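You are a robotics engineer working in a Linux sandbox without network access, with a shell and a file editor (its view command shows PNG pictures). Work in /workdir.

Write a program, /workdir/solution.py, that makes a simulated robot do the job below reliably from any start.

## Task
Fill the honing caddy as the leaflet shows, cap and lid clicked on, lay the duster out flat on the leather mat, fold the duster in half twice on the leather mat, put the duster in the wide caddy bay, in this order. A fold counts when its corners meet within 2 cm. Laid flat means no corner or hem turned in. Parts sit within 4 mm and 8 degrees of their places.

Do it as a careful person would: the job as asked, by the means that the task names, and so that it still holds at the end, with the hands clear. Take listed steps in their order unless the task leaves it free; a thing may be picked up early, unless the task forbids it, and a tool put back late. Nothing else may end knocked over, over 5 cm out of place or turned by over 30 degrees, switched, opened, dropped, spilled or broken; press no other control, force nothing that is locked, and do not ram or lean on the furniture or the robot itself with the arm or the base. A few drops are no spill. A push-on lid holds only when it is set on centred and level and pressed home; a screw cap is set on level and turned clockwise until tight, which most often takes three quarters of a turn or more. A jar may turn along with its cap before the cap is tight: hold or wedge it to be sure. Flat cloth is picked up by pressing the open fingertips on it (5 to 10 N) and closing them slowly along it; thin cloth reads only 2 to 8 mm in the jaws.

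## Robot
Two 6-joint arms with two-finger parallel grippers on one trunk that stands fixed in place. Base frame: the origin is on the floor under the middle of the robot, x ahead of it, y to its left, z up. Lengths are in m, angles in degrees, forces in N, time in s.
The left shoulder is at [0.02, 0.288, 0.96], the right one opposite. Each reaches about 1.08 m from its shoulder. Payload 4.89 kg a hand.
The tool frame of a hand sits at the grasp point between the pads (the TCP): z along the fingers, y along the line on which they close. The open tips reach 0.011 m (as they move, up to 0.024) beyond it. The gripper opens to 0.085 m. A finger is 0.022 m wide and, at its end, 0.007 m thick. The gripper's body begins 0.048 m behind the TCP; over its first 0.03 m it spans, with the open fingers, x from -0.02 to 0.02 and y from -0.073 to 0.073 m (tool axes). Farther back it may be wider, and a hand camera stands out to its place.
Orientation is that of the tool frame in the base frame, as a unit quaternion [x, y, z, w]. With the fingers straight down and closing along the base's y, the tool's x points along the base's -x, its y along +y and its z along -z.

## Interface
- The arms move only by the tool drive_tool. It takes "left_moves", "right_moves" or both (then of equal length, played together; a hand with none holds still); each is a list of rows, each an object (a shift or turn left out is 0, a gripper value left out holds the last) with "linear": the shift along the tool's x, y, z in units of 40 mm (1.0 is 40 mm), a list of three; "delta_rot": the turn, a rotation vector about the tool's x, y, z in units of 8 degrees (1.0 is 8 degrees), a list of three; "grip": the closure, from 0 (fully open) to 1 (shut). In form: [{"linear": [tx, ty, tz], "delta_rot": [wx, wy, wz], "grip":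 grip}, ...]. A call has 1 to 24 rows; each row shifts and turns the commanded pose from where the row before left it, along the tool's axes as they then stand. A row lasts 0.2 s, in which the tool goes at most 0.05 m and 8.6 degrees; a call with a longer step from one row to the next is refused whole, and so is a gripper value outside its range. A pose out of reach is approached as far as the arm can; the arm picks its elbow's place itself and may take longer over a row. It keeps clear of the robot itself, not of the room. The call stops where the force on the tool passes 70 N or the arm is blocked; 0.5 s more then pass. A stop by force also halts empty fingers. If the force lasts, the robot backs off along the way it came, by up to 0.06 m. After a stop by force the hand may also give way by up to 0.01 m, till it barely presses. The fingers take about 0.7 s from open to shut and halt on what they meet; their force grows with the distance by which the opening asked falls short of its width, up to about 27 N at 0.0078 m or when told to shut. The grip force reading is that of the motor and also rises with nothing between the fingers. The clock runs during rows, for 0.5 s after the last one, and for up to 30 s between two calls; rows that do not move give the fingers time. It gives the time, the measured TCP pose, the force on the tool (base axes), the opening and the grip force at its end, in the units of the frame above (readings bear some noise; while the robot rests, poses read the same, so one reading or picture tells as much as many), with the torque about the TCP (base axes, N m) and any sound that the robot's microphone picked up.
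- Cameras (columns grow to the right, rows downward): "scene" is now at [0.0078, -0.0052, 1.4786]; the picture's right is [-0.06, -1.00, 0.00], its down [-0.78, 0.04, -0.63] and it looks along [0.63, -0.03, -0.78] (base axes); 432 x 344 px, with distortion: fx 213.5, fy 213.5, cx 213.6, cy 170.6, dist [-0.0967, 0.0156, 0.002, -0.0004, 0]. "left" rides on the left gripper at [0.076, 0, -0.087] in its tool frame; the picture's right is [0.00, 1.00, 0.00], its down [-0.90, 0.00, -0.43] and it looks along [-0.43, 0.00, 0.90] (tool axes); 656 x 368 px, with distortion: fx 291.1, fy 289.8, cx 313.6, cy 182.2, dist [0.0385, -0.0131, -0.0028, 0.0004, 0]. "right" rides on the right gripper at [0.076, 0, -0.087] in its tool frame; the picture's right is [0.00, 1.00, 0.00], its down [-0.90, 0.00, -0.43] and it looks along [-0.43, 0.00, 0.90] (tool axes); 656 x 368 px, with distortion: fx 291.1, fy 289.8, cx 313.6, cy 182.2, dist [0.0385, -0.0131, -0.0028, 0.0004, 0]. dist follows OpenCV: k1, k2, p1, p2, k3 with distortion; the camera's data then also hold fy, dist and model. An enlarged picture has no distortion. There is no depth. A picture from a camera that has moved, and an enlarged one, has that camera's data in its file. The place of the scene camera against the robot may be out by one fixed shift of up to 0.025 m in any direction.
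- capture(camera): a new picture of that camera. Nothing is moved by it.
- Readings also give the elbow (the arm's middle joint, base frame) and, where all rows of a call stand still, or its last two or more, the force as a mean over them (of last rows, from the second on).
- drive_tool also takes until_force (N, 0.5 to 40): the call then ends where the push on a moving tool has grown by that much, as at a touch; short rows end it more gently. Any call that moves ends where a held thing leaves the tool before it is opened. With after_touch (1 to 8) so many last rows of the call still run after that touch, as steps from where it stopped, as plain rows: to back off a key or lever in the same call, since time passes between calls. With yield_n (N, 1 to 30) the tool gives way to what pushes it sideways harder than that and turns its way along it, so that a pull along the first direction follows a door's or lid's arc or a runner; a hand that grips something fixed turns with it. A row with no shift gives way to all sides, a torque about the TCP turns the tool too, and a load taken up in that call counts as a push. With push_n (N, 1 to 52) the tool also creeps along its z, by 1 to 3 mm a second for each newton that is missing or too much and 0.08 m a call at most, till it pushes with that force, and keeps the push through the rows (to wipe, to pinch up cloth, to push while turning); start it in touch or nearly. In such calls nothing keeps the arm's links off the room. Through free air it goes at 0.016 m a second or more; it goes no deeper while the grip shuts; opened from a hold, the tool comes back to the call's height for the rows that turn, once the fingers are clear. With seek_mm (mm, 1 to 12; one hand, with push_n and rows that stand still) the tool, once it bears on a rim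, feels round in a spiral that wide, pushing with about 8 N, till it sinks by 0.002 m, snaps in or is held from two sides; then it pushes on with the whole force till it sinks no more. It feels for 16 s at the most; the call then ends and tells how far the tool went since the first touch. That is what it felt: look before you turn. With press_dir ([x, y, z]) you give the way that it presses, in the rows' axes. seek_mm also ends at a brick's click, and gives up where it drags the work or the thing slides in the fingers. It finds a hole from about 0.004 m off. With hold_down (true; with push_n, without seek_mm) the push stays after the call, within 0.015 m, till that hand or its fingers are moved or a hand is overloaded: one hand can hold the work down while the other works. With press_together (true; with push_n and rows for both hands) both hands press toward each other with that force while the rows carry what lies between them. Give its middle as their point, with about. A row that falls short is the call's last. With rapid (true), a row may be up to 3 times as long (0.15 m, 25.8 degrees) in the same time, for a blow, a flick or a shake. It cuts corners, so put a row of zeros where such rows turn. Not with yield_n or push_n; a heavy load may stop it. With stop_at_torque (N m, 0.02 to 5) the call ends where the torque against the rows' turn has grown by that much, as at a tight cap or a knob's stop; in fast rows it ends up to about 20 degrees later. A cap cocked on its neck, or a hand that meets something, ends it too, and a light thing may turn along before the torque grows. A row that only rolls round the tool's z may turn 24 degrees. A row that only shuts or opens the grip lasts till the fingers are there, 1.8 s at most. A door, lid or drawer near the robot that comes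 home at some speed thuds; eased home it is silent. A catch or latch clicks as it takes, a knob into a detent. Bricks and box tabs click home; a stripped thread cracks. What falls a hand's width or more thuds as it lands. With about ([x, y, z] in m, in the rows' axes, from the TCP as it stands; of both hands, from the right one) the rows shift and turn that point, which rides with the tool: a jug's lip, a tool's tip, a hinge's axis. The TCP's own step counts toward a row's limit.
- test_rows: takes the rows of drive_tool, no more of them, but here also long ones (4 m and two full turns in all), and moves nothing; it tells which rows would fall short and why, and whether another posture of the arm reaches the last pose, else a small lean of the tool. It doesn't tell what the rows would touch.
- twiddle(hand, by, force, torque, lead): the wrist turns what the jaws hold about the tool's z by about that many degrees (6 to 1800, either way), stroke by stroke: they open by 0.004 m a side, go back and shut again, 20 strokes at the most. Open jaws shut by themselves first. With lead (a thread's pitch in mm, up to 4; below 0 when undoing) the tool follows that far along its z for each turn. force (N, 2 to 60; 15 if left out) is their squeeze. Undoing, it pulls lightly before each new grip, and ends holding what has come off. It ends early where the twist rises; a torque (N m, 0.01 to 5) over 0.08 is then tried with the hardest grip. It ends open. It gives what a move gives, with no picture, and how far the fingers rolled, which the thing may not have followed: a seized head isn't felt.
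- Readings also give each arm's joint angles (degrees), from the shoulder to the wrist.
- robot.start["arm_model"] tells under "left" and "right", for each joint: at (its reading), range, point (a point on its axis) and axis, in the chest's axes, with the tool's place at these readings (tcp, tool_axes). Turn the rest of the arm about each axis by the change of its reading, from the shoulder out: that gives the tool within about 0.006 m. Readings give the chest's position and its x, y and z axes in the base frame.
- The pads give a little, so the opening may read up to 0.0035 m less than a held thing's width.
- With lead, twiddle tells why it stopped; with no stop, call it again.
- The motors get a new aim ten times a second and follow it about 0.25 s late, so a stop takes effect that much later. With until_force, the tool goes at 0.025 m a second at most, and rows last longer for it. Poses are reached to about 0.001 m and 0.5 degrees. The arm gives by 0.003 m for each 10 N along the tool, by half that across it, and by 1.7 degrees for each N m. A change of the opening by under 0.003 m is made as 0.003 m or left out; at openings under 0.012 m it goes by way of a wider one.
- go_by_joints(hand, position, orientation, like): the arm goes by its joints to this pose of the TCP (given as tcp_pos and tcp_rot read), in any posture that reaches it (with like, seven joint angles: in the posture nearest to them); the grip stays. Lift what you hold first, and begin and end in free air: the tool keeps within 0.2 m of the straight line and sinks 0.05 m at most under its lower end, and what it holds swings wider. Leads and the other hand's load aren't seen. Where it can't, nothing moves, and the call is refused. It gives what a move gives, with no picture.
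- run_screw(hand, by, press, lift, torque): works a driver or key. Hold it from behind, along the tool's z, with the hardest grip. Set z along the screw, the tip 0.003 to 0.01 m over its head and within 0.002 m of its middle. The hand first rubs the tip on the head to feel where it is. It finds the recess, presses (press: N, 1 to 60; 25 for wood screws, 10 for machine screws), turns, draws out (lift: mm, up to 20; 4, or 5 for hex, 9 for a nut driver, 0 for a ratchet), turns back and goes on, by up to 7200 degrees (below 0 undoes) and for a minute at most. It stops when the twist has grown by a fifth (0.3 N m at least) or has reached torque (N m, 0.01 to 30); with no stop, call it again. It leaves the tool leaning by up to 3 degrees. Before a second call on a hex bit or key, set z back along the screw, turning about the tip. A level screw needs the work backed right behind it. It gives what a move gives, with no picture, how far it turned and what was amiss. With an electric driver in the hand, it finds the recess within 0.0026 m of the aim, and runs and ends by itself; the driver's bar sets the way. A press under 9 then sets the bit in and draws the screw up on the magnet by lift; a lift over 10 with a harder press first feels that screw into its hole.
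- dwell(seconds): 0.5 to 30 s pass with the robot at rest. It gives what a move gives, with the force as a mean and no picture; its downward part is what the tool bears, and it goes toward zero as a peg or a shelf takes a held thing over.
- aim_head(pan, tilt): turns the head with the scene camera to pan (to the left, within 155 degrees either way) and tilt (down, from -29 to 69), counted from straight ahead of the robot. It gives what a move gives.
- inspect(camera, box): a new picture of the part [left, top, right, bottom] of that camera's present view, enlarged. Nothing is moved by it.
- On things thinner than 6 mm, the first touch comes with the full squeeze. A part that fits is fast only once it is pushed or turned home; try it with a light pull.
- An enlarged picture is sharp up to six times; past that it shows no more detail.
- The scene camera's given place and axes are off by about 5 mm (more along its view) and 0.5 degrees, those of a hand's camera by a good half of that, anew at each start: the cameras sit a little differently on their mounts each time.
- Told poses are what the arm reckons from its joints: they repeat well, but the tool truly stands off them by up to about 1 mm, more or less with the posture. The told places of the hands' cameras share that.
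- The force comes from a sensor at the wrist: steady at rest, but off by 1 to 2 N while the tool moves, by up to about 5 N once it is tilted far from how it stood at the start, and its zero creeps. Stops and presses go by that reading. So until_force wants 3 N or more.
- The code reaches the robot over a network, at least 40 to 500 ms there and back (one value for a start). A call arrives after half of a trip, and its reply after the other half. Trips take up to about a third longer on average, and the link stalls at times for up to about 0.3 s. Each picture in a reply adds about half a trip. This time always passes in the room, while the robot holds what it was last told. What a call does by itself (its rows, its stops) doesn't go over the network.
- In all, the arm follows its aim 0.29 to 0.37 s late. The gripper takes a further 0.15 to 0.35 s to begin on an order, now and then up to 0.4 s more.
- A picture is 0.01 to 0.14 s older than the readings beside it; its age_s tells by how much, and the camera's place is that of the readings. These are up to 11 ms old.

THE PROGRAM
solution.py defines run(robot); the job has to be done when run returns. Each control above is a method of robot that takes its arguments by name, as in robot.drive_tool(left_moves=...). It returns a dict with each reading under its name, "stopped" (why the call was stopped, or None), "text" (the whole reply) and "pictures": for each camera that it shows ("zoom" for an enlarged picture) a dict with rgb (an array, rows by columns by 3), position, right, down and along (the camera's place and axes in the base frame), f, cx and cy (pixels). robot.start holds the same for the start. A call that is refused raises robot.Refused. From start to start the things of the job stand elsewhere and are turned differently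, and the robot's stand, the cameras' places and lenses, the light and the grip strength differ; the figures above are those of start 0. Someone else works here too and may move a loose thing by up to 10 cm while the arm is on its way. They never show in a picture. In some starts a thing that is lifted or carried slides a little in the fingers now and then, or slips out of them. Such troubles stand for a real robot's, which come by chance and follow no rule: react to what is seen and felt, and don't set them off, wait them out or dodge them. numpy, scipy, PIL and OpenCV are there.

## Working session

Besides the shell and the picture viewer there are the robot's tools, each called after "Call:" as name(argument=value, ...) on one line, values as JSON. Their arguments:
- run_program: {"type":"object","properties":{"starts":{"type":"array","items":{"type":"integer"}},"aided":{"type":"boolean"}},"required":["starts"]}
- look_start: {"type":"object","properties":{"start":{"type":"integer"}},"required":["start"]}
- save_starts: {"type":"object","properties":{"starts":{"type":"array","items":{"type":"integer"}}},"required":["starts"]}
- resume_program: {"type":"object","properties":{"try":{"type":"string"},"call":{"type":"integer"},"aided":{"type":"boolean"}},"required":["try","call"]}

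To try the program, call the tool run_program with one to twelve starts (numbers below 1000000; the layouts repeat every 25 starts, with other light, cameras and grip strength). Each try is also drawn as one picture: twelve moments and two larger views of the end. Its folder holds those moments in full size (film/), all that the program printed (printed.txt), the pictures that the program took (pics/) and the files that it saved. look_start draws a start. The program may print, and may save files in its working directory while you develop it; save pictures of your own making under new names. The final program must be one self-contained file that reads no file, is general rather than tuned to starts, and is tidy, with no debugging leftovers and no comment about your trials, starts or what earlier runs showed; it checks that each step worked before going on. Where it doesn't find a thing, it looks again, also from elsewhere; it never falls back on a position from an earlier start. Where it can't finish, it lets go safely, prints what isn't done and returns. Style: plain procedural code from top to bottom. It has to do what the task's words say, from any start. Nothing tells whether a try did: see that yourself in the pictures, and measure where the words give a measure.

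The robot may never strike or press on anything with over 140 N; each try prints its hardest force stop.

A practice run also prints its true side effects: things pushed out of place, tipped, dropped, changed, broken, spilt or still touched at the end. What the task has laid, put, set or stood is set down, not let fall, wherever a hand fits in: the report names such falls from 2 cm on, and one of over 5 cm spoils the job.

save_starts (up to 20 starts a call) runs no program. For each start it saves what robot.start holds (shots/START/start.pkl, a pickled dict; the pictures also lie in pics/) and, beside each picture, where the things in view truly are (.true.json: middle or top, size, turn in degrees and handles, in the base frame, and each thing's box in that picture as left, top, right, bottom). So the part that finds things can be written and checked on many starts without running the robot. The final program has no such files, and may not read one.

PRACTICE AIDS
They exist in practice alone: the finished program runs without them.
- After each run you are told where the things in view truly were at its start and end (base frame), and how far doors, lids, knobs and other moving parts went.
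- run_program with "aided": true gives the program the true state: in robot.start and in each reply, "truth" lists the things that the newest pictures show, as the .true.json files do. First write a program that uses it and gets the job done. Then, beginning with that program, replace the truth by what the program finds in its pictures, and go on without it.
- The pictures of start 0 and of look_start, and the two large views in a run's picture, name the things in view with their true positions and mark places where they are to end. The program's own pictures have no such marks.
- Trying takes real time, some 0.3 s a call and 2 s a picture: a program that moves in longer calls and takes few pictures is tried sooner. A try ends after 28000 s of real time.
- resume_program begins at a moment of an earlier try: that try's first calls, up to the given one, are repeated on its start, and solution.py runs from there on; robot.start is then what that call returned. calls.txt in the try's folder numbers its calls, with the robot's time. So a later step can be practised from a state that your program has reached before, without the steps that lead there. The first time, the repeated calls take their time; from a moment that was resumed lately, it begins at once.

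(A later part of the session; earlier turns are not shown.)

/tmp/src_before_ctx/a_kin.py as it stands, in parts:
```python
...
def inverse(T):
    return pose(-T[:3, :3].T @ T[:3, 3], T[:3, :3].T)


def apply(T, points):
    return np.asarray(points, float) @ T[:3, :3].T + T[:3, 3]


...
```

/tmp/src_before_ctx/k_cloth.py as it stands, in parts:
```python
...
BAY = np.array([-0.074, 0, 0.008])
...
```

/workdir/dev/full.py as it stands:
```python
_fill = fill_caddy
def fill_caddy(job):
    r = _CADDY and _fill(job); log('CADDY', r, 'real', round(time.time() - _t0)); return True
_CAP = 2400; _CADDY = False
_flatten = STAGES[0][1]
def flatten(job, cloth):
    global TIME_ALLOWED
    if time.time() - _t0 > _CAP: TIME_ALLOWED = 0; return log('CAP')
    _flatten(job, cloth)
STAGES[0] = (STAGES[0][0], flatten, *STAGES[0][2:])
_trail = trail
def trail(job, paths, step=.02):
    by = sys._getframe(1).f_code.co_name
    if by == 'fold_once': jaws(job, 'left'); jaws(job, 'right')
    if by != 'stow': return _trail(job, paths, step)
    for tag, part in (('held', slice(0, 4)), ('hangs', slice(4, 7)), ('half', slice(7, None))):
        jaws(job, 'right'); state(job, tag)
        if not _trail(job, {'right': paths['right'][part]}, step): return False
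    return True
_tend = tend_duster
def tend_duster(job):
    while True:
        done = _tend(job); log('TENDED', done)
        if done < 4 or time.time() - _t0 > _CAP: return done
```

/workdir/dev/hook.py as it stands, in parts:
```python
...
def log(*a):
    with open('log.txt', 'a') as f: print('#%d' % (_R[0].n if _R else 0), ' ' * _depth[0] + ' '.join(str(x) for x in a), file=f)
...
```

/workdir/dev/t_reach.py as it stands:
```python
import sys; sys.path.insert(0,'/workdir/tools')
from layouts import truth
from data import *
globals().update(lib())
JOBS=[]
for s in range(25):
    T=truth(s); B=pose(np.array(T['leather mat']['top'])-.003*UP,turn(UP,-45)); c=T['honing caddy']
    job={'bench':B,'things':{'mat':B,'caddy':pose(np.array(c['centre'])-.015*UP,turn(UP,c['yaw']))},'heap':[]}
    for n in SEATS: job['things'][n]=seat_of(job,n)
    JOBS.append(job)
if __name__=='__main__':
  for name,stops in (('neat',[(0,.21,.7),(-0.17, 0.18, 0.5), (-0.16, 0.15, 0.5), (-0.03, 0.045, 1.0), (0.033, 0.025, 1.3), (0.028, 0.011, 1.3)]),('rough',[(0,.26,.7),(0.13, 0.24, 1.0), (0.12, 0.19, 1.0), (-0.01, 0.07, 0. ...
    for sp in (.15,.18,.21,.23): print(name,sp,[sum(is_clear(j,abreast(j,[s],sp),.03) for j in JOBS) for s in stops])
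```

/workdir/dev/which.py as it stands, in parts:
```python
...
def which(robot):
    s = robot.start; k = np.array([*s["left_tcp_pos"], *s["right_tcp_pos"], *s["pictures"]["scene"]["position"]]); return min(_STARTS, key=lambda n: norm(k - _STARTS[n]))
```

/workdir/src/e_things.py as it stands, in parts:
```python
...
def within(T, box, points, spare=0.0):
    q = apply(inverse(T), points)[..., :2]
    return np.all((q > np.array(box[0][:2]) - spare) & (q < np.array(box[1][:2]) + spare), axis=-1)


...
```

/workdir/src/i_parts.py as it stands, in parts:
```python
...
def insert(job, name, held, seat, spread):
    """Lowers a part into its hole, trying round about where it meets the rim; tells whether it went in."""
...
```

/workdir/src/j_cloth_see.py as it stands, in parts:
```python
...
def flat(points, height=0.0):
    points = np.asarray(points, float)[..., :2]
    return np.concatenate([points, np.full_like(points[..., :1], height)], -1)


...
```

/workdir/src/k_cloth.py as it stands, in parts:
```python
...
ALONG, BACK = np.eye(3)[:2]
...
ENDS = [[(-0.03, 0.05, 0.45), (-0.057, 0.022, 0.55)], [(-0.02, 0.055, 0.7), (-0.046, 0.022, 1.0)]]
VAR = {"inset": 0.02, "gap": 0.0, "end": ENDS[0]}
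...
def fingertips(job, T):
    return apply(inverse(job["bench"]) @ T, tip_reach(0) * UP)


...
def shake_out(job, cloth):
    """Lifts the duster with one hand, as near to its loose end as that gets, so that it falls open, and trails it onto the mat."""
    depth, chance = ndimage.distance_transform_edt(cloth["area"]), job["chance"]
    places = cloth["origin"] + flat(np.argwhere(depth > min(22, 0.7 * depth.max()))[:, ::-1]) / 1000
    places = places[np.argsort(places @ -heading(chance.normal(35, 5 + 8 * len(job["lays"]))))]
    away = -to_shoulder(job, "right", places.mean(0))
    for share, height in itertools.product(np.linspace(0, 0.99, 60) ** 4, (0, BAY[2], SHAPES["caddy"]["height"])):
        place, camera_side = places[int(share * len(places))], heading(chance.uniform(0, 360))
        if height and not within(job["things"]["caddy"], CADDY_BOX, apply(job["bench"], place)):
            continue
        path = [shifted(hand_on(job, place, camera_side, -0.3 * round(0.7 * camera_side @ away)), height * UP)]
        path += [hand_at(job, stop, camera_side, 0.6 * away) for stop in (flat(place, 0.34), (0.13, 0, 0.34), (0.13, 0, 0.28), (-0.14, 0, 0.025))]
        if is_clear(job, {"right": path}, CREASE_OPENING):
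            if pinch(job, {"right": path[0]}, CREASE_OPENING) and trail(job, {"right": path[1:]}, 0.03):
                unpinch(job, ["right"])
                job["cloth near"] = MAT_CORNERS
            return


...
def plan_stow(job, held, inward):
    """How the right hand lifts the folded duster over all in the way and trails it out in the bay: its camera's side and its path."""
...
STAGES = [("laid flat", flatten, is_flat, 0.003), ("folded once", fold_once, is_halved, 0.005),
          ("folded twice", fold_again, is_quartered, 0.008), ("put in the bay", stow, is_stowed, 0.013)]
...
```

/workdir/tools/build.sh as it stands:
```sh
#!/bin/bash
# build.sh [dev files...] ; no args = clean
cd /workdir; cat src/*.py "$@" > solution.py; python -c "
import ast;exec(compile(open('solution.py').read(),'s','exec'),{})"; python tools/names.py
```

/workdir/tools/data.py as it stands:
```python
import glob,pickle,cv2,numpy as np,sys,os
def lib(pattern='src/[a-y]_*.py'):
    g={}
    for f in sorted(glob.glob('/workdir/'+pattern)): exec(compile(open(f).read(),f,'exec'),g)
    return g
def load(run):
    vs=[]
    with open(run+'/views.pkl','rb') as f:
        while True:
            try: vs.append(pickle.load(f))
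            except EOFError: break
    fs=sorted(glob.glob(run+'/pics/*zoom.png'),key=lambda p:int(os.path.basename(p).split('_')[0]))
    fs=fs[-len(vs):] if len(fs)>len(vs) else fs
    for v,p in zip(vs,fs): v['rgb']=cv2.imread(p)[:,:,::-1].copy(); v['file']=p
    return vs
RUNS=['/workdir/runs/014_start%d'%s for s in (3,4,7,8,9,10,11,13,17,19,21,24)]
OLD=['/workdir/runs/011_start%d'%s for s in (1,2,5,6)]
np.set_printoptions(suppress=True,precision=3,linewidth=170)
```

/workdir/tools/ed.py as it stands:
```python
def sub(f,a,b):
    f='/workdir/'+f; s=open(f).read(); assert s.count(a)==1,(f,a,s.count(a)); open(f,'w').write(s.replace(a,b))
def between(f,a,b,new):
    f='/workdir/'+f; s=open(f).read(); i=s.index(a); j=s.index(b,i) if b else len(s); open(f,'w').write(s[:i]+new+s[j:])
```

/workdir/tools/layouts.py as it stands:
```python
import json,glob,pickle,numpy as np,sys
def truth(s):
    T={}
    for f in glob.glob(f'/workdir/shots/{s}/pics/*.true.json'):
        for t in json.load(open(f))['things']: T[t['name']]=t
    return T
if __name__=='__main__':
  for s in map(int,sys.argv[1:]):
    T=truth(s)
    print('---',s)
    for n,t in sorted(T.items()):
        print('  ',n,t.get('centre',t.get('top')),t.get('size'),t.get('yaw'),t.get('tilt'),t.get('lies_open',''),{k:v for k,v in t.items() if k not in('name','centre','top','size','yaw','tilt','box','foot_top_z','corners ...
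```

```bash
cd /workdir; cat > /tmp/e.py <<'EOF'
import sys; sys.path.insert(0,'/workdir/tools')
from ed import *
K='src/k_cloth.py'
sub(K,'''        if height and not within(job["things"]["caddy"], CADDY_BOX, apply(job["bench"], place)):
            continue
''','')
sub(K,"min(22, 0.7 * depth.max())","min(30, 0.6 * depth.max())")
EOF
python /tmp/e.py; cat > dev/t_shake.py <<'EOF'
from t_reach import *
import time
G=shake_out.__globals__
got=[]
G['pinch']=lambda job,poses,o: got.append(fingertips(job,poses['right'])) or False
for where in ('mat','bay'):
  out=[]
  for job in JOBS:
    c=np.array([-.005,.063,0]) if where=='mat' else flat(apply(inverse(job['bench'])@job['things']['caddy'],BAY))
    area=np.zeros((560,560),bool); area[220:340,220:340]=1
    job.update(chance=np.random.default_rng(1),lays=[]); got.clear(); t=time.time()
    shake_out(job,{'area':area,'origin':c-[.28,.28,0]})
    out.append('%s %.1f'%(((got[0]-c)*1000).round()[:2] if got else None,time.time()-t))
  print(where,out)
EOF
cd dev; python t_shake.py
```

```text
mat ['[29. 29.] 0.1', '[29. 29.] 0.0', '[36. 37.] 0.1', '[25. 39.] 0.1', '[29. 29.] 0.1', '[36. 37.] 0.1', '[36. 37.] 0.1', '[29. 29.] 0.1', '[29. 29.] 0.1', '[36. 37.] 0.1', '[36. 37.] 0.1', '[29. 29.] 0.1', '[29. 29.] 0.1', '[29. 29.] 0.1', '[29. 29.] 0.1', '[29. 29.] 0.1', '[29. 29.] 0.1', '[36. 37.] 0.1', '[36. 37.] 0.1', '[29. 29.] 0.1', '[36. 37.] 0.1', '[25. 39.] 0.1', '[36. 37.] 0.1', '[29. 29.] 0.1', '[25. 39.] 0.1']
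bay ['[29. 29.] 0.1', '[29. 29.] 0.1', '[39. 32.] 0.1', '[29. 29.] 0.1', '[29. 29.] 0.1', '[29. 29.] 0.1', '[29. 29.] 0.1', '[29. 29.] 0.1', '[29. 29.] 0.1', '[29. 29.] 0.1', '[29. 29.] 0.1', '[29. 29.] 0.1', '[29. 29.] 0.1', '[29. 29.] 0.1', '[29. 29.] 0.1', '[29. 29.] 0.1', '[29. 29.] 0.1', '[29. 29.] 0.1', '[29. 29.] 0.1', '[29. 29.] 0.1', '[29. 29.] 0.1', '[29. 29.] 0.1', '[29. 29.] 0.0', '[29. 29.] 0.0', '[29. 29.] 0.0']
```

```bash
cd /workdir; cat >> dev/full.py <<'EOF'
_stow = STAGES[3][1]; _k = [0]
def stow(job, cloth):
    k = which(job['robot']) + _k[0]; _k[0] += 1
    VAR.update(inset=(.017, .028, .04)[k % 3], end=ENDS[k % 2]); log('VAR', VAR['inset'], 'end', k % 2)
    _stow(job, cloth)
STAGES[3] = (STAGES[3][0], stow, *STAGES[3][2:])
EOF
sed -i 's/_CAP = 2400/_CAP = 2300/' dev/full.py
cat > dev/t_stow.py <<'EOF'
from t_reach import *
for inset in (.017,.028,.04):
  for e in ENDS:
    VAR.update(inset=inset,end=e)
    print(inset,[plan_stow(j,np.array([.055-inset,.016,0]),BACK)[0] for j in JOBS])
EOF
(cd dev; python t_stow.py); tools/build.sh dev/hook.py dev/clothlib.py dev/which.py dev/full.py
```

```text
0.017 [1, 1, 1, 1, 1, 1, 1, 1, 1, 1, 1, 1, 1, 1, 1, 1, 1, 1, 1, 1, 1, 1, 1, 1, 1]
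0.017 [1, 1, 1, 1, 1, 1, 1, 1, 1, 1, 1, 1, 1, 1, 1, 1, 1, 1, 1, 1, 1, 1, 1, 1, 1]
0.028 [1, 1, 1, 1, 1, 1, 1, 1, 1, 1, 1, 1, 1, 1, 1, 1, 1, 1, 1, 1, 1, 1, 1, 1, 1]
0.028 [1, 1, 1, 1, 1, 1, 1, 1, 1, 1, 1, 1, 1, 1, 1, 1, 1, 1, 1, 1, 1, 1, 1, 1, 1]
0.04 [1, 1, 1, 1, 1, 1, 1, 1, 1, 1, 1, 1, 1, 1, 1, 1, 1, 1, 1, 1, 1, 1, 1, 1, 1]
0.04 [1, 1, 1, 1, 1, 1, 1, 1, 1, 1, 1, 1, 1, 1, 1, 1, 1, 1, 1, 1, 1, 1, 1, 1, 1]
undefined ['SNAP'] unused ['U', 'V', '__getattr__', '__init__', 'optimize', 'resumed', 'see']
```

Call:
run_program(starts=[122,123,124,125,126,127,128,129,130,131,132,133], aided=true)

```text
start 122: the program ran to its end; ended at 807 s after 341 calls; force stops 0; side effects: none; picture: runs/057_start122/film.png
truly, at the start (base frame, m): honing caddy middle [0.846, -0.213, 0.755], turned -44.0 degrees; coarse bench stone middle [0.766, -0.35, 0.761], turned -44.0 degrees; coarse slip stone middle [0.842, -0.447, 0.746], turned 0.0 degrees; medium bench stone middle [0.666, -0.223, 0.761], turned -44.0 degrees; medium slip stone middle [0.693, -0.32, 0.746], turned -135.0 degrees; fine bench stone middle [0.72, -0.392, 0.761], turned 136.0 degrees; fine slip stone middle [0.605, -0.259, 0.746], turned 45.0 degrees; brass wire brush middle [0.974, -0.482, 0.746], turned -132.0 degrees; honing oil bottle middle [1.122, -0.404, 0.79], turned -95.0 degrees; polishing paste pot middle [1.045, -0.341, 0.764], turned -26.0 degrees; nozzle cap middle [0.612, -0.128, 0.754], turned 59.0 degrees; paste pot lid middle [0.569, -0.162, 0.746], turned -42.0 degrees; duster middle [0.439, 0.0, 0.754], its own corners [[0.549, -0.026, 0.754], [0.486, -0.068, 0.741], [0.297, 0.005, 0.747], [0.471, 0.101, 0.741]], 43% lying open; leather mat top [0.686, 0.127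, 0.743], turned -45.0 degrees; wide caddy bay top [0.793, -0.162, 0.748], turned -44.0 degrees
truly, at the end (base frame, m): honing caddy middle [0.846, -0.213, 0.755], turned -44.0 degrees; coarse bench stone middle [0.766, -0.35, 0.761], turned -44.0 degrees; coarse slip stone middle [0.842, -0.447, 0.746], turned 0.0 degrees; medium bench stone middle [0.666, -0.223, 0.761], turned -44.0 degrees; medium slip stone middle [0.693, -0.32, 0.746], turned -135.0 degrees; fine bench stone middle [0.72, -0.392, 0.761], turned 136.0 degrees; fine slip stone middle [0.605, -0.259, 0.746], turned 45.0 degrees; brass wire brush middle [0.974, -0.482, 0.746], turned -132.0 degrees; honing oil bottle middle [1.122, -0.404, 0.79], turned -95.0 degrees; polishing paste pot middle [1.045, -0.341, 0.764], turned -26.0 degrees; nozzle cap middle [0.612, -0.128, 0.754], turned 59.0 degrees; paste pot lid middle [0.569, -0.162, 0.746], turned -42.0 degrees; duster middle [0.626, 0.172, 0.746], its own corners [[0.622, 0.336, 0.741], [0.464, 0.187, 0.751], [0.616, 0.001, 0.754], [0.775, 0.152, 0.745]], 92% lying open; leather mat top [0.686, 0.127, 0.743], turned -45.0 degrees; wide caddy bay top [0.793, -0.162, 0.748], turned -44.0 degrees
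Not done: coarse bench stone in its place, medium bench stone in its place, fine bench stone in its place, fine slip stone in its place, medium slip stone in its place, coarse slip stone in its place, brush in its place, pot in its place, bottle in its place, lid in its place, cap in its place, duster laid flat, duster folded once, duster folded twice, duster put in the bay.
calls 341 real 2349 cpu 30

start 123: the program ran to its end; ended at 781 s after 311 calls; force stops 0; side effects: none; picture: runs/057_start123/film.png
truly, at the start (base frame, m): honing caddy middle [0.825, -0.251, 0.755], turned -43.0 degrees; coarse bench stone middle [0.723, -0.366, 0.761], turned -49.0 degrees; coarse slip stone middle [0.766, -0.487, 0.746], turned -135.0 degrees; medium bench stone middle [0.596, -0.226, 0.761], turned -48.0 degrees; medium slip stone middle [0.661, -0.379, 0.746], turned 0.0 degrees; fine bench stone middle [0.808, -0.452, 0.761], turned -48.0 degrees; fine slip stone middle [0.57, -0.275, 0.746], turned 45.0 degrees; brass wire brush middle [0.972, -0.431, 0.746], turned -161.0 degrees; honing oil bottle middle [0.987, -0.519, 0.79], turned -117.0 degrees; polishing paste pot middle [1.118, -0.367, 0.764], turned -46.0 degrees; nozzle cap middle [0.52, -0.038, 0.754], turned 50.0 degrees; paste pot lid middle [0.474, -0.188, 0.746], turned -103.0 degrees; duster middle [0.405, -0.051, 0.756], its own corners [[0.507, -0.086, 0.755], [0.459, -0.119, 0.742], [0.304, 0.009, 0.741], [0.465, 0.022, 0.741]], 38% lying open; leather mat top [0.651, 0.092, 0.743], turned -45.0 degrees; wide caddy bay top [0.772, -0.201, 0.748], turned -43.0 degrees
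truly, at the end (base frame, m): honing caddy middle [0.825, -0.251, 0.755], turned -43.0 degrees; coarse bench stone middle [0.723, -0.366, 0.761], turned -49.0 degrees; coarse slip stone middle [0.766, -0.487, 0.746], turned -135.0 degrees; medium bench stone middle [0.596, -0.226, 0.761], turned -48.0 degrees; medium slip stone middle [0.661, -0.379, 0.746], turned 0.0 degrees; fine bench stone middle [0.808, -0.452, 0.761], turned -48.0 degrees; fine slip stone middle [0.57, -0.275, 0.746], turned 45.0 degrees; brass wire brush middle [0.972, -0.431, 0.746], turned -161.0 degrees; honing oil bottle middle [0.987, -0.519, 0.79], turned -117.0 degrees; polishing paste pot middle [1.118, -0.367, 0.764], turned -46.0 degrees; nozzle cap middle [0.558, -0.053, 0.749], turned -47.0 degrees; paste pot lid middle [0.474, -0.188, 0.746], turned -103.0 degrees; duster middle [0.666, 0.016, 0.752], its own corners [[0.817, 0.055, 0.744], [0.651, -0.042, 0.744], [0.653, -0.02, 0.752], [0.595, 0.14, 0.755]], 52% lying open; leather mat top [0.651, 0.092, 0.743], turned -45.0 degrees; wide caddy bay top [0.772, -0.201, 0.748], turned -43.0 degrees
Not done: coarse bench stone in its place, medium bench stone in its place, fine bench stone in its place, fine slip stone in its place, medium slip stone in its place, coarse slip stone in its place, brush in its place, pot in its place, bottle in its place, lid in its place, cap in its place, duster laid flat, duster folded once, duster folded twice, duster put in the bay.
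calls 311 real 2546 cpu 31

start 124: the program ran to its end; ended at 36 s after 29 calls; force stops 0; side effects: none; picture: runs/057_start124/film.png
truly, at the start (base frame, m): honing caddy middle [0.891, -0.177, 0.755], turned -45.0 degrees; coarse bench stone middle [0.771, -0.382, 0.761], turned -38.0 degrees; coarse slip stone middle [0.858, -0.448, 0.746], turned 0.0 degrees; medium bench stone middle [0.874, -0.373, 0.761], turned -48.0 degrees; medium slip stone middle [0.742, -0.237, 0.746], turned 0.0 degrees; fine bench stone middle [1.061, -0.44, 0.761], turned -137.0 degrees; fine slip stone middle [0.655, -0.069, 0.746], turned 0.0 degrees; brass wire brush middle [0.975, -0.41, 0.746], turned -110.0 degrees; honing oil bottle middle [1.124, -0.268, 0.79], turned 86.0 degrees; polishing paste pot middle [1.077, -0.335, 0.764], turned -68.0 degrees; nozzle cap middle [0.587, 0.043, 0.754], turned -137.0 degrees; paste pot lid middle [0.633, -0.164, 0.746], turned 160.0 degrees; duster middle [0.471, 0.027, 0.754], its own corners [[0.577, -0.013, 0.753], [0.531, -0.035, 0.745], [0.385, 0.09, 0.741], [0.514, 0.121, 0.741]], 39% lying open; leather mat top [0.721, 0.162, 0.743], turned -45.0 degrees; wide caddy bay top [0.839, -0.125, 0.748], turned -45.0 degrees
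truly, at the end (base frame, m): honing caddy middle [0.891, -0.177, 0.755], turned -45.0 degrees; coarse bench stone middle [0.771, -0.382, 0.761], turned -38.0 degrees; coarse slip stone middle [0.858, -0.448, 0.746], turned 0.0 degrees; medium bench stone middle [0.874, -0.373, 0.761], turned -48.0 degrees; medium slip stone middle [0.742, -0.237, 0.746], turned 0.0 degrees; fine bench stone middle [1.061, -0.44, 0.761], turned -137.0 degrees; fine slip stone middle [0.655, -0.069, 0.746], turned 0.0 degrees; brass wire brush middle [0.975, -0.41, 0.746], turned -110.0 degrees; honing oil bottle middle [1.124, -0.268, 0.79], turned 86.0 degrees; polishing paste pot middle [1.077, -0.335, 0.764], turned -68.0 degrees; nozzle cap middle [0.587, 0.043, 0.754], turned -137.0 degrees; paste pot lid middle [0.633, -0.164, 0.746], turned 160.0 degrees; duster middle [0.471, 0.027, 0.754], its own corners [[0.577, -0.013, 0.753], [0.531, -0.035, 0.745], [0.385, 0.09, 0.741], [0.514, 0.121, 0.741]], 39% lying open; leather mat top [0.721, 0.162, 0.743], turned -45.0 degrees; wide caddy bay top [0.839, -0.125, 0.748], turned -45.0 degrees; yoke wing nut middle [1.237, -0.587, 0.886], turned -45.0 degrees
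Not done: anything, as the caddy and the mat weren't found.
calls 29 real 44 cpu 2

start 125: the program ran to its end; ended at 717 s after 290 calls; force stops 0; side effects: none; picture: runs/057_start125/film.png
truly, at the start (base frame, m): honing caddy middle [0.845, -0.231, 0.755], turned -42.0 degrees; coarse bench stone middle [0.736, -0.326, 0.761], turned -47.0 degrees; coarse slip stone middle [0.796, -0.433, 0.746], turned 0.0 degrees; medium bench stone middle [0.613, -0.2, 0.761], turned -38.0 degrees; medium slip stone middle [0.698, -0.377, 0.746], turned -135.0 degrees; fine bench stone middle [0.939, -0.603, 0.761], turned -161.0 degrees; fine slip stone middle [0.623, -0.312, 0.746], turned -135.0 degrees; brass wire brush middle [0.87, -0.542, 0.746], turned -129.0 degrees; honing oil bottle middle [1.028, -0.412, 0.79], turned 98.0 degrees; polishing paste pot middle [1.102, -0.459, 0.764], turned 71.0 degrees; nozzle cap middle [0.577, -0.114, 0.754], turned -62.0 degrees; paste pot lid middle [0.487, -0.163, 0.746], turned 53.0 degrees; duster middle [0.421, -0.048, 0.754], its own corners [[0.529, -0.089, 0.749], [0.482, -0.117, 0.744], [0.306, -0.001, 0.741], [0.477, 0.046, 0.741]], 41% lying open; leather mat top [0.651, 0.092, 0.743], turned -45.0 degrees; wide caddy bay top [0.79, -0.182, 0.748], turned -42.0 degrees
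truly, at the end (base frame, m): honing caddy middle [0.845, -0.231, 0.755], turned -42.0 degrees; coarse bench stone middle [0.736, -0.326, 0.761], turned -47.0 degrees; coarse slip stone middle [0.796, -0.433, 0.746], turned 0.0 degrees; medium bench stone middle [0.613, -0.2, 0.761], turned -38.0 degrees; medium slip stone middle [0.698, -0.377, 0.746], turned -135.0 degrees; fine bench stone middle [0.939, -0.603, 0.761], turned -161.0 degrees; fine slip stone middle [0.623, -0.312, 0.746], turned -135.0 degrees; brass wire brush middle [0.87, -0.542, 0.746], turned -129.0 degrees; honing oil bottle middle [1.028, -0.412, 0.79], turned 98.0 degrees; polishing paste pot middle [1.102, -0.459, 0.764], turned 71.0 degrees; nozzle cap middle [0.577, -0.114, 0.754], turned -62.0 degrees; paste pot lid middle [0.487, -0.163, 0.746], turned 53.0 degrees; duster middle [0.602, 0.097, 0.752], its own corners [[0.748, 0.043, 0.749], [0.572, 0.013, 0.748], [0.485, 0.116, 0.744], [0.616, 0.244, 0.746]], 62% lying open; leather mat top [0.651, 0.092, 0.743], turned -45.0 degrees; wide caddy bay top [0.79, -0.182, 0.748], turned -42.0 degrees
Not done: coarse bench stone in its place, medium bench stone in its place, fine bench stone in its place, fine slip stone in its place, medium slip stone in its place, coarse slip stone in its place, brush in its place, pot in its place, bottle in its place, lid in its place, cap in its place, duster laid flat, duster folded once, duster folded twice, duster put in the bay.
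calls 290 real 2478 cpu 25

start 126: the program ran to its end; ended at 764 s after 368 calls; force stops 0; side effects: none; picture: runs/057_start126/film.png
truly, at the start (base frame, m): honing caddy middle [0.847, -0.293, 0.755], turned -45.0 degrees; coarse bench stone middle [0.66, -0.403, 0.761], turned -49.0 degrees; coarse slip stone middle [0.792, -0.519, 0.746], turned -135.0 degrees; medium bench stone middle [0.632, -0.27, 0.761], turned -45.0 degrees; medium slip stone middle [0.725, -0.421, 0.746], turned 0.0 degrees; fine bench stone middle [0.805, -0.439, 0.761], turned -49.0 degrees; fine slip stone middle [0.615, -0.158, 0.746], turned -135.0 degrees; brass wire brush middle [0.933, -0.537, 0.746], turned -150.0 degrees; honing oil bottle middle [1.053, -0.534, 0.79], turned -59.0 degrees; polishing paste pot middle [1.097, -0.364, 0.764], turned -114.0 degrees; nozzle cap middle [0.69, -0.329, 0.754], turned -67.0 degrees; paste pot lid middle [0.483, -0.183, 0.746], turned -130.0 degrees; duster middle [0.447, -0.09, 0.756], its own corners [[0.536, -0.124, 0.743], [0.486, -0.151, 0.741], [0.323, -0.041, 0.741], [0.515, 0.008, 0.744]], 40% lying open; leather mat top [0.686, 0.056, 0.743], turned -45.0 degrees; wide caddy bay top [0.795, -0.241, 0.748], turned -45.0 degrees
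truly, at the end (base frame, m): honing caddy middle [0.847, -0.293, 0.755], turned -45.0 degrees; coarse bench stone middle [0.66, -0.403, 0.761], turned -49.0 degrees; coarse slip stone middle [0.792, -0.519, 0.746], turned -135.0 degrees; medium bench stone middle [0.632, -0.27, 0.761], turned -45.0 degrees; medium slip stone middle [0.725, -0.421, 0.746], turned 0.0 degrees; fine bench stone middle [0.805, -0.439, 0.761], turned -49.0 degrees; fine slip stone middle [0.611, -0.182, 0.746], turned 68.0 degrees; brass wire brush middle [0.933, -0.537, 0.746], turned -150.0 degrees; honing oil bottle middle [1.053, -0.534, 0.79], turned -59.0 degrees; polishing paste pot middle [1.097, -0.364, 0.764], turned -114.0 degrees; nozzle cap middle [0.69, -0.329, 0.754], turned -67.0 degrees; paste pot lid middle [0.908, 0.025, 0.748], turned 163.0 degrees; duster middle [0.688, 0.033, 0.747], its own corners [[0.523, 0.046, 0.749], [0.701, -0.101, 0.757], [0.857, 0.024, 0.746], [0.706, 0.191, 0.744]], 85% lying open; leather mat top [0.686, 0.056, 0.743], turned -45.0 degrees; wide caddy bay top [0.795, -0.241, 0.748], turned -45.0 degrees
Not done: coarse bench stone in its place, medium bench stone in its place, fine bench stone in its place, fine slip stone in its place, medium slip stone in its place, coarse slip stone in its place, brush in its place, pot in its place, bottle in its place, lid in its place, cap in its place, duster laid flat, duster folded once, duster folded twice, duster put in the bay.
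calls 368 real 2412 cpu 34

start 127: the program ran to its end; ended at 1080 s after 489 calls; force stops 0; side effects: none; picture: runs/057_start127/film.png
truly, at the start (base frame, m): honing caddy middle [0.893, -0.218, 0.755], turned 134.0 degrees; coarse bench stone middle [0.785, -0.323, 0.761], turned -52.0 degrees; coarse slip stone middle [0.838, -0.469, 0.746], turned 0.0 degrees; medium bench stone middle [0.552, -0.223, 0.761], turned -42.0 degrees; medium slip stone middle [0.759, -0.384, 0.746], turned 0.0 degrees; fine bench stone middle [0.711, -0.392, 0.761], turned -48.0 degrees; fine slip stone middle [0.647, -0.116, 0.746], turned 45.0 degrees; brass wire brush middle [0.976, -0.434, 0.746], turned -125.0 degrees; honing oil bottle middle [1.073, -0.441, 0.79], turned 107.0 degrees; polishing paste pot middle [1.023, -0.535, 0.764], turned -127.0 degrees; nozzle cap middle [0.58, -0.086, 0.754], turned 7.0 degrees; paste pot lid middle [0.683, -0.234, 0.746], turned -64.0 degrees; duster middle [0.473, -0.036, 0.758], its own corners [[0.577, -0.062, 0.754], [0.516, -0.1, 0.75], [0.368, 0.012, 0.741], [0.538, 0.022, 0.741]], 35% lying open; leather mat top [0.686, 0.127, 0.743], turned -45.0 degrees; wide caddy bay top [0.944, -0.271, 0.748], turned 134.0 degrees
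truly, at the end (base frame, m): honing caddy middle [0.893, -0.218, 0.755], turned 134.0 degrees; coarse bench stone middle [0.785, -0.323, 0.761], turned -52.0 degrees; coarse slip stone middle [0.838, -0.469, 0.746], turned 0.0 degrees; medium bench stone middle [0.552, -0.223, 0.761], turned -42.0 degrees; medium slip stone middle [0.759, -0.384, 0.746], turned 0.0 degrees; fine bench stone middle [0.711, -0.392, 0.761], turned -48.0 degrees; fine slip stone middle [0.647, -0.116, 0.746], turned 45.0 degrees; brass wire brush middle [0.976, -0.434, 0.746], turned -125.0 degrees; honing oil bottle middle [1.073, -0.441, 0.79], turned 107.0 degrees; polishing paste pot middle [1.023, -0.535, 0.764], turned -127.0 degrees; nozzle cap middle [0.58, -0.086, 0.754], turned 7.0 degrees; paste pot lid middle [0.683, -0.234, 0.746], turned -64.0 degrees; duster middle [0.955, -0.271, 0.757], its own corners [[1.028, -0.274, 0.751], [1.036, -0.284, 0.76], [1.034, -0.286, 0.76], [1.002, -0.309, 0.749]], 26% lying open; leather mat top [0.686, 0.127, 0.743], turned -45.0 degrees; wide caddy bay top [0.944, -0.271, 0.748], turned 134.0 degrees
Not done: coarse bench stone in its place, medium bench stone in its place, fine bench stone in its place, fine slip stone in its place, medium slip stone in its place, coarse slip stone in its place, brush in its place, pot in its place, bottle in its place, lid in its place, cap in its place, duster laid flat, duster folded once, duster folded twice, duster put in the bay.
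calls 489 real 2512 cpu 34

start 128: the program ran to its end; ended at 678 s after 311 calls; force stops 0; side effects: none; picture: runs/057_start128/film.png
truly, at the start (base frame, m): honing caddy middle [0.903, -0.193, 0.755], turned -47.0 degrees; coarse bench stone middle [0.779, -0.276, 0.761], turned -46.0 degrees; coarse slip stone middle [0.855, -0.391, 0.746], turned 0.0 degrees; medium bench stone middle [0.69, -0.197, 0.761], turned -41.0 degrees; medium slip stone middle [0.752, -0.324, 0.746], turned -135.0 degrees; fine bench stone middle [0.873, -0.358, 0.761], turned -46.0 degrees; fine slip stone middle [0.663, -0.233, 0.746], turned 0.0 degrees; brass wire brush middle [0.96, -0.434, 0.746], turned -139.0 degrees; honing oil bottle middle [1.024, -0.452, 0.79], turned 156.0 degrees; polishing paste pot middle [1.1, -0.368, 0.764], turned -112.0 degrees; nozzle cap middle [0.669, -0.046, 0.754], turned -24.0 degrees; paste pot lid middle [0.584, -0.115, 0.746], turned -23.0 degrees; duster middle [0.492, 0.023, 0.754], its own corners [[0.6, -0.018, 0.749], [0.553, -0.046, 0.744], [0.377, 0.07, 0.741], [0.547, 0.117, 0.741]], 41% lying open; leather mat top [0.721, 0.162, 0.743], turned -45.0 degrees; wide caddy bay top [0.853, -0.139, 0.748], turned -47.0 degrees
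truly, at the end (base frame, m): honing caddy middle [0.903, -0.193, 0.755], turned -47.0 degrees; coarse bench stone middle [0.779, -0.276, 0.761], turned -46.0 degrees; coarse slip stone middle [0.855, -0.391, 0.746], turned 0.0 degrees; medium bench stone middle [0.69, -0.197, 0.761], turned -41.0 degrees; medium slip stone middle [0.752, -0.324, 0.746], turned -135.0 degrees; fine bench stone middle [0.873, -0.358, 0.761], turned -46.0 degrees; fine slip stone middle [0.663, -0.233, 0.746], turned 0.0 degrees; brass wire brush middle [0.96, -0.434, 0.746], turned -139.0 degrees; honing oil bottle middle [1.024, -0.452, 0.79], turned 156.0 degrees; polishing paste pot middle [1.1, -0.368, 0.764], turned -112.0 degrees; nozzle cap middle [0.669, -0.046, 0.754], turned -24.0 degrees; paste pot lid middle [0.584, -0.115, 0.746], turned -23.0 degrees; duster middle [0.685, 0.147, 0.75], its own corners [[0.661, -0.008, 0.746], [0.599, 0.145, 0.744], [0.669, 0.305, 0.744], [0.833, 0.138, 0.759]], 68% lying open; leather mat top [0.721, 0.162, 0.743], turned -45.0 degrees; wide caddy bay top [0.853, -0.139, 0.748], turned -47.0 degrees
Not done: coarse bench stone in its place, medium bench stone in its place, fine bench stone in its place, fine slip stone in its place, medium slip stone in its place, coarse slip stone in its place, brush in its place, pot in its place, bottle in its place, lid in its place, cap in its place, duster laid flat, duster folded once, duster folded twice, duster put in the bay.
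calls 311 real 2426 cpu 22

start 129: the program ran to its end; ended at 775 s after 361 calls; force stops 0; side effects: none; picture: runs/057_start129/film.png
truly, at the start (base frame, m): honing caddy middle [0.825, -0.261, 0.755], turned -42.0 degrees; coarse bench stone middle [0.746, -0.381, 0.761], turned -38.0 degrees; coarse slip stone middle [0.807, -0.495, 0.746], turned -135.0 degrees; medium bench stone middle [0.622, -0.268, 0.761], turned -38.0 degrees; medium slip stone middle [0.707, -0.426, 0.746], turned 0.0 degrees; fine bench stone middle [1.006, -0.477, 0.761], turned -74.0 degrees; fine slip stone middle [0.564, -0.292, 0.746], turned -135.0 degrees; brass wire brush middle [0.905, -0.528, 0.746], turned -145.0 degrees; honing oil bottle middle [1.024, -0.37, 0.79], turned -45.0 degrees; polishing paste pot middle [1.096, -0.403, 0.764], turned -76.0 degrees; nozzle cap middle [0.583, -0.111, 0.754], turned -167.0 degrees; paste pot lid middle [0.495, -0.175, 0.746], turned -115.0 degrees; duster middle [0.407, -0.077, 0.755], its own corners [[0.514, -0.102, 0.752], [0.467, -0.132, 0.746], [0.295, -0.036, 0.741], [0.454, 0.014, 0.741]], 39% lying open; leather mat top [0.651, 0.092, 0.743], turned -45.0 degrees; wide caddy bay top [0.771, -0.211, 0.748], turned -42.0 degrees
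truly, at the end (base frame, m): honing caddy middle [0.825, -0.261, 0.755], turned -42.0 degrees; coarse bench stone middle [0.746, -0.381, 0.761], turned -38.0 degrees; coarse slip stone middle [0.807, -0.495, 0.746], turned -135.0 degrees; medium bench stone middle [0.622, -0.268, 0.761], turned -38.0 degrees; medium slip stone middle [0.707, -0.426, 0.746], turned 0.0 degrees; fine bench stone middle [1.006, -0.477, 0.761], turned -74.0 degrees; fine slip stone middle [0.564, -0.292, 0.746], turned -135.0 degrees; brass wire brush middle [0.905, -0.528, 0.746], turned -145.0 degrees; honing oil bottle middle [1.024, -0.37, 0.79], turned -45.0 degrees; polishing paste pot middle [1.096, -0.403, 0.764], turned -76.0 degrees; nozzle cap middle [0.583, -0.111, 0.754], turned -167.0 degrees; paste pot lid middle [0.495, -0.175, 0.746], turned -115.0 degrees; duster middle [0.556, 0.164, 0.752], its own corners [[0.593, 0.276, 0.743], [0.483, 0.086, 0.771], [0.489, 0.066, 0.744], [0.67, 0.162, 0.744]], 36% lying open; leather mat top [0.651, 0.092, 0.743], turned -45.0 degrees; wide caddy bay top [0.771, -0.211, 0.748], turned -42.0 degrees
Not done: coarse bench stone in its place, medium bench stone in its place, fine bench stone in its place, fine slip stone in its place, medium slip stone in its place, coarse slip stone in its place, brush in its place, pot in its place, bottle in its place, lid in its place, cap in its place, duster laid flat, duster folded once, duster folded twice, duster put in the bay.
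calls 361 real 2388 cpu 31

start 130: the program ran to its end; ended at 739 s after 338 calls; force stops 0; side effects: none; picture: runs/057_start130/film.png
truly, at the start (base frame, m): honing caddy middle [0.891, -0.177, 0.755], turned -45.0 degrees; coarse bench stone middle [0.6, -0.198, 0.761], turned -45.0 degrees; coarse slip stone middle [0.853, -0.433, 0.746], turned -135.0 degrees; medium bench stone middle [0.735, -0.227, 0.761], turned -35.0 degrees; medium slip stone middle [0.747, -0.297, 0.746], turned -135.0 degrees; fine bench stone middle [0.855, -0.341, 0.761], turned 148.0 degrees; fine slip stone middle [0.667, -0.216, 0.746], turned 0.0 degrees; brass wire brush middle [0.987, -0.439, 0.746], turned -137.0 degrees; honing oil bottle middle [1.122, -0.276, 0.79], turned 79.0 degrees; polishing paste pot middle [1.053, -0.34, 0.764], turned 85.0 degrees; nozzle cap middle [0.64, -0.042, 0.754], turned 143.0 degrees; paste pot lid middle [0.579, -0.082, 0.746], turned 148.0 degrees; duster middle [0.474, 0.017, 0.757], its own corners [[0.582, -0.002, 0.752], [0.532, -0.042, 0.741], [0.353, 0.046, 0.741], [0.514, 0.104, 0.741]], 35% lying open; leather mat top [0.721, 0.162, 0.743], turned -45.0 degrees; wide caddy bay top [0.839, -0.125, 0.748], turned -45.0 degrees
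truly, at the end (base frame, m): honing caddy middle [0.891, -0.177, 0.755], turned -45.0 degrees; coarse bench stone middle [0.6, -0.198, 0.761], turned -45.0 degrees; coarse slip stone middle [0.853, -0.433, 0.746], turned -135.0 degrees; medium bench stone middle [0.735, -0.227, 0.761], turned -35.0 degrees; medium slip stone middle [0.747, -0.297, 0.746], turned -135.0 degrees; fine bench stone middle [0.855, -0.341, 0.761], turned 148.0 degrees; fine slip stone middle [0.667, -0.216, 0.746], turned 0.0 degrees; brass wire brush middle [0.987, -0.439, 0.746], turned -137.0 degrees; honing oil bottle middle [1.122, -0.276, 0.79], turned 79.0 degrees; polishing paste pot middle [1.053, -0.34, 0.764], turned 85.0 degrees; nozzle cap middle [0.64, -0.042, 0.754], turned 143.0 degrees; paste pot lid middle [0.579, -0.082, 0.746], turned 148.0 degrees; duster middle [0.637, 0.187, 0.753], its own corners [[0.646, 0.266, 0.745], [0.573, 0.099, 0.745], [0.525, 0.229, 0.751], [0.743, 0.213, 0.745]], 39% lying open; leather mat top [0.721, 0.162, 0.743], turned -45.0 degrees; wide caddy bay top [0.839, -0.125, 0.748], turned -45.0 degrees
Not done: coarse bench stone in its place, medium bench stone in its place, fine bench stone in its place, fine slip stone in its place, medium slip stone in its place, coarse slip stone in its place, brush in its place, pot in its place, bottle in its place, lid in its place, cap in its place, duster laid flat, duster folded once, duster folded twice, duster put in the bay.
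calls 338 real 2418 cpu 25

start 131: the program ran to its end; ended at 832 s after 360 calls; force stops 0; side effects: none; picture: runs/057_start131/film.png
truly, at the start (base frame, m): honing caddy middle [0.94, -0.266, 0.755], turned -42.0 degrees; coarse bench stone middle [0.849, -0.389, 0.761], turned -62.0 degrees; coarse slip stone middle [0.885, -0.526, 0.746], turned 0.0 degrees; medium bench stone middle [0.744, -0.276, 0.761], turned -53.0 degrees; medium slip stone middle [0.776, -0.383, 0.746], turned 0.0 degrees; fine bench stone middle [0.935, -0.498, 0.761], turned -47.0 degrees; fine slip stone middle [0.701, -0.308, 0.746], turned 0.0 degrees; brass wire brush middle [0.988, -0.559, 0.746], turned -131.0 degrees; honing oil bottle middle [1.109, -0.476, 0.79], turned -30.0 degrees; polishing paste pot middle [1.033, -0.595, 0.764], turned 10.0 degrees; nozzle cap middle [0.637, -0.275, 0.754], turned 168.0 degrees; paste pot lid middle [0.649, -0.204, 0.746], turned -51.0 degrees; duster middle [0.521, -0.101, 0.753], its own corners [[0.63, -0.142, 0.75], [0.582, -0.171, 0.741], [0.42, -0.059, 0.741], [0.558, 0.022, 0.741]], 46% lying open; leather mat top [0.757, 0.056, 0.743], turned -45.0 degrees; wide caddy bay top [0.885, -0.216, 0.748], turned -42.0 degrees
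truly, at the end (base frame, m): honing caddy middle [0.94, -0.266, 0.755], turned -42.0 degrees; coarse bench stone middle [0.849, -0.389, 0.761], turned -62.0 degrees; coarse slip stone middle [0.885, -0.526, 0.746], turned 0.0 degrees; medium bench stone middle [0.744, -0.276, 0.761], turned -53.0 degrees; medium slip stone middle [0.776, -0.383, 0.746], turned 0.0 degrees; fine bench stone middle [0.935, -0.498, 0.761], turned -47.0 degrees; fine slip stone middle [0.701, -0.308, 0.746], turned 0.0 degrees; brass wire brush middle [0.988, -0.559, 0.746], turned -131.0 degrees; honing oil bottle middle [1.109, -0.476, 0.79], turned -30.0 degrees; polishing paste pot middle [1.033, -0.595, 0.764], turned 10.0 degrees; nozzle cap middle [0.637, -0.275, 0.754], turned 168.0 degrees; paste pot lid middle [0.649, -0.204, 0.746], turned -51.0 degrees; duster middle [0.692, 0.127, 0.758], its own corners [[0.711, 0.012, 0.753], [0.628, 0.049, 0.744], [0.699, 0.196, 0.765], [0.771, 0.184, 0.744]], 27% lying open; leather mat top [0.757, 0.056, 0.743], turned -45.0 degrees; wide caddy bay top [0.885, -0.216, 0.748], turned -42.0 degrees
Not done: coarse bench stone in its place, medium bench stone in its place, fine bench stone in its place, fine slip stone in its place, medium slip stone in its place, coarse slip stone in its place, brush in its place, pot in its place, bottle in its place, lid in its place, cap in its place, duster laid flat, duster folded once, duster folded twice, duster put in the bay.
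calls 360 real 2563 cpu 29

start 132: the program ran to its end; ended at 827 s after 428 calls; force stops 0; side effects: none; picture: runs/057_start132/film.png
truly, at the start (base frame, m): honing caddy middle [0.82, -0.248, 0.755], turned -45.0 degrees; coarse bench stone middle [0.715, -0.364, 0.761], turned 139.0 degrees; coarse slip stone middle [0.827, -0.453, 0.746], turned 0.0 degrees; medium bench stone middle [0.625, -0.253, 0.761], turned -45.0 degrees; medium slip stone middle [0.675, -0.413, 0.746], turned 0.0 degrees; fine bench stone middle [1.03, -0.47, 0.761], turned -110.0 degrees; fine slip stone middle [0.581, -0.275, 0.746], turned -135.0 degrees; brass wire brush middle [0.964, -0.428, 0.746], turned -114.0 degrees; honing oil bottle middle [0.928, -0.566, 0.79], turned 1.0 degrees; polishing paste pot middle [1.078, -0.358, 0.764], turned 71.0 degrees; nozzle cap middle [0.489, -0.133, 0.754], turned 66.0 degrees; paste pot lid middle [0.564, -0.153, 0.746], turned -6.0 degrees; duster middle [0.391, -0.041, 0.755], its own corners [[0.502, -0.069, 0.749], [0.451, -0.095, 0.743], [0.271, -0.013, 0.741], [0.428, 0.066, 0.741]], 42% lying open; leather mat top [0.651, 0.092, 0.743], turned -45.0 degrees; wide caddy bay top [0.768, -0.196, 0.748], turned -45.0 degrees
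truly, at the end (base frame, m): honing caddy middle [0.82, -0.248, 0.755], turned -45.0 degrees; coarse bench stone middle [0.715, -0.364, 0.761], turned 139.0 degrees; coarse slip stone middle [0.827, -0.453, 0.746], turned 0.0 degrees; medium bench stone middle [0.625, -0.253, 0.761], turned -45.0 degrees; medium slip stone middle [0.675, -0.413, 0.746], turned 0.0 degrees; fine bench stone middle [1.03, -0.47, 0.761], turned -110.0 degrees; fine slip stone middle [0.581, -0.275, 0.746], turned -135.0 degrees; brass wire brush middle [0.964, -0.428, 0.746], turned -114.0 degrees; honing oil bottle middle [0.928, -0.566, 0.79], turned 1.0 degrees; polishing paste pot middle [1.078, -0.358, 0.764], turned 71.0 degrees; nozzle cap middle [0.489, -0.133, 0.754], turned 66.0 degrees; paste pot lid middle [0.564, -0.153, 0.746], turned -6.0 degrees; duster middle [0.671, 0.046, 0.753], its own corners [[0.599, -0.056, 0.744], [0.609, 0.144, 0.745], [0.801, 0.057, 0.744], [0.63, 0.001, 0.744]], 43% lying open; leather mat top [0.651, 0.092, 0.743], turned -45.0 degrees; wide caddy bay top [0.768, -0.196, 0.748], turned -45.0 degrees
Not done: coarse bench stone in its place, medium bench stone in its place, fine bench stone in its place, fine slip stone in its place, medium slip stone in its place, coarse slip stone in its place, brush in its place, pot in its place, bottle in its place, lid in its place, cap in its place, duster laid flat, duster folded once, duster folded twice, duster put in the bay.
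calls 428 real 2329 cpu 32

start 133: the program ran to its end; ended at 656 s after 289 calls; force stops 0; side effects: none; picture: runs/057_start133/film.png
truly, at the start (base frame, m): honing caddy middle [0.818, -0.24, 0.755], turned -45.0 degrees; coarse bench stone middle [0.735, -0.384, 0.761], turned -43.0 degrees; coarse slip stone middle [0.831, -0.477, 0.746], turned 0.0 degrees; medium bench stone middle [0.576, -0.134, 0.761], turned -111.0 degrees; medium slip stone middle [0.701, -0.432, 0.746], turned 45.0 degrees; fine bench stone middle [0.784, -0.54, 0.761], turned -48.0 degrees; fine slip stone middle [0.625, -0.262, 0.746], turned 0.0 degrees; brass wire brush middle [0.948, -0.444, 0.746], turned -134.0 degrees; honing oil bottle middle [1.019, -0.524, 0.79], turned 46.0 degrees; polishing paste pot middle [1.086, -0.441, 0.764], turned -119.0 degrees; nozzle cap middle [0.675, -0.309, 0.754], turned -111.0 degrees; paste pot lid middle [0.535, -0.237, 0.746], turned 152.0 degrees; duster middle [0.387, -0.039, 0.754], its own corners [[0.498, -0.07, 0.752], [0.438, -0.119, 0.741], [0.253, -0.055, 0.729], [0.415, 0.081, 0.741]], 45% lying open; leather mat top [0.651, 0.092, 0.743], turned -45.0 degrees; wide caddy bay top [0.766, -0.188, 0.748], turned -45.0 degrees
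truly, at the end (base frame, m): honing caddy middle [0.818, -0.24, 0.755], turned -45.0 degrees; coarse bench stone middle [0.735, -0.384, 0.761], turned -43.0 degrees; coarse slip stone middle [0.831, -0.477, 0.746], turned 0.0 degrees; medium bench stone middle [0.576, -0.134, 0.761], turned -111.0 degrees; medium slip stone middle [0.701, -0.432, 0.746], turned 45.0 degrees; fine bench stone middle [0.784, -0.54, 0.761], turned -48.0 degrees; fine slip stone middle [0.625, -0.262, 0.746], turned 0.0 degrees; brass wire brush middle [0.948, -0.444, 0.746], turned -134.0 degrees; honing oil bottle middle [1.019, -0.524, 0.79], turned 46.0 degrees; polishing paste pot middle [1.086, -0.441, 0.764], turned -119.0 degrees; nozzle cap middle [0.675, -0.309, 0.754], turned -111.0 degrees; paste pot lid middle [0.535, -0.237, 0.746], turned 152.0 degrees; duster middle [0.552, 0.168, 0.763], its own corners [[0.583, 0.153, 0.744], [0.556, 0.138, 0.754], [0.606, 0.196, 0.751], [0.562, 0.212, 0.744]], 18% lying open; leather mat top [0.651, 0.092, 0.743], turned -45.0 degrees; wide caddy bay top [0.766, -0.188, 0.748], turned -45.0 degrees
Not done: coarse bench stone in its place, medium bench stone in its place, fine bench stone in its place, fine slip stone in its place, medium slip stone in its place, coarse slip stone in its place, brush in its place, pot in its place, bottle in its place, lid in its place, cap in its place, duster laid flat, duster folded once, duster folded twice, duster put in the bay.
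calls 289 real 2315 cpu 24
```

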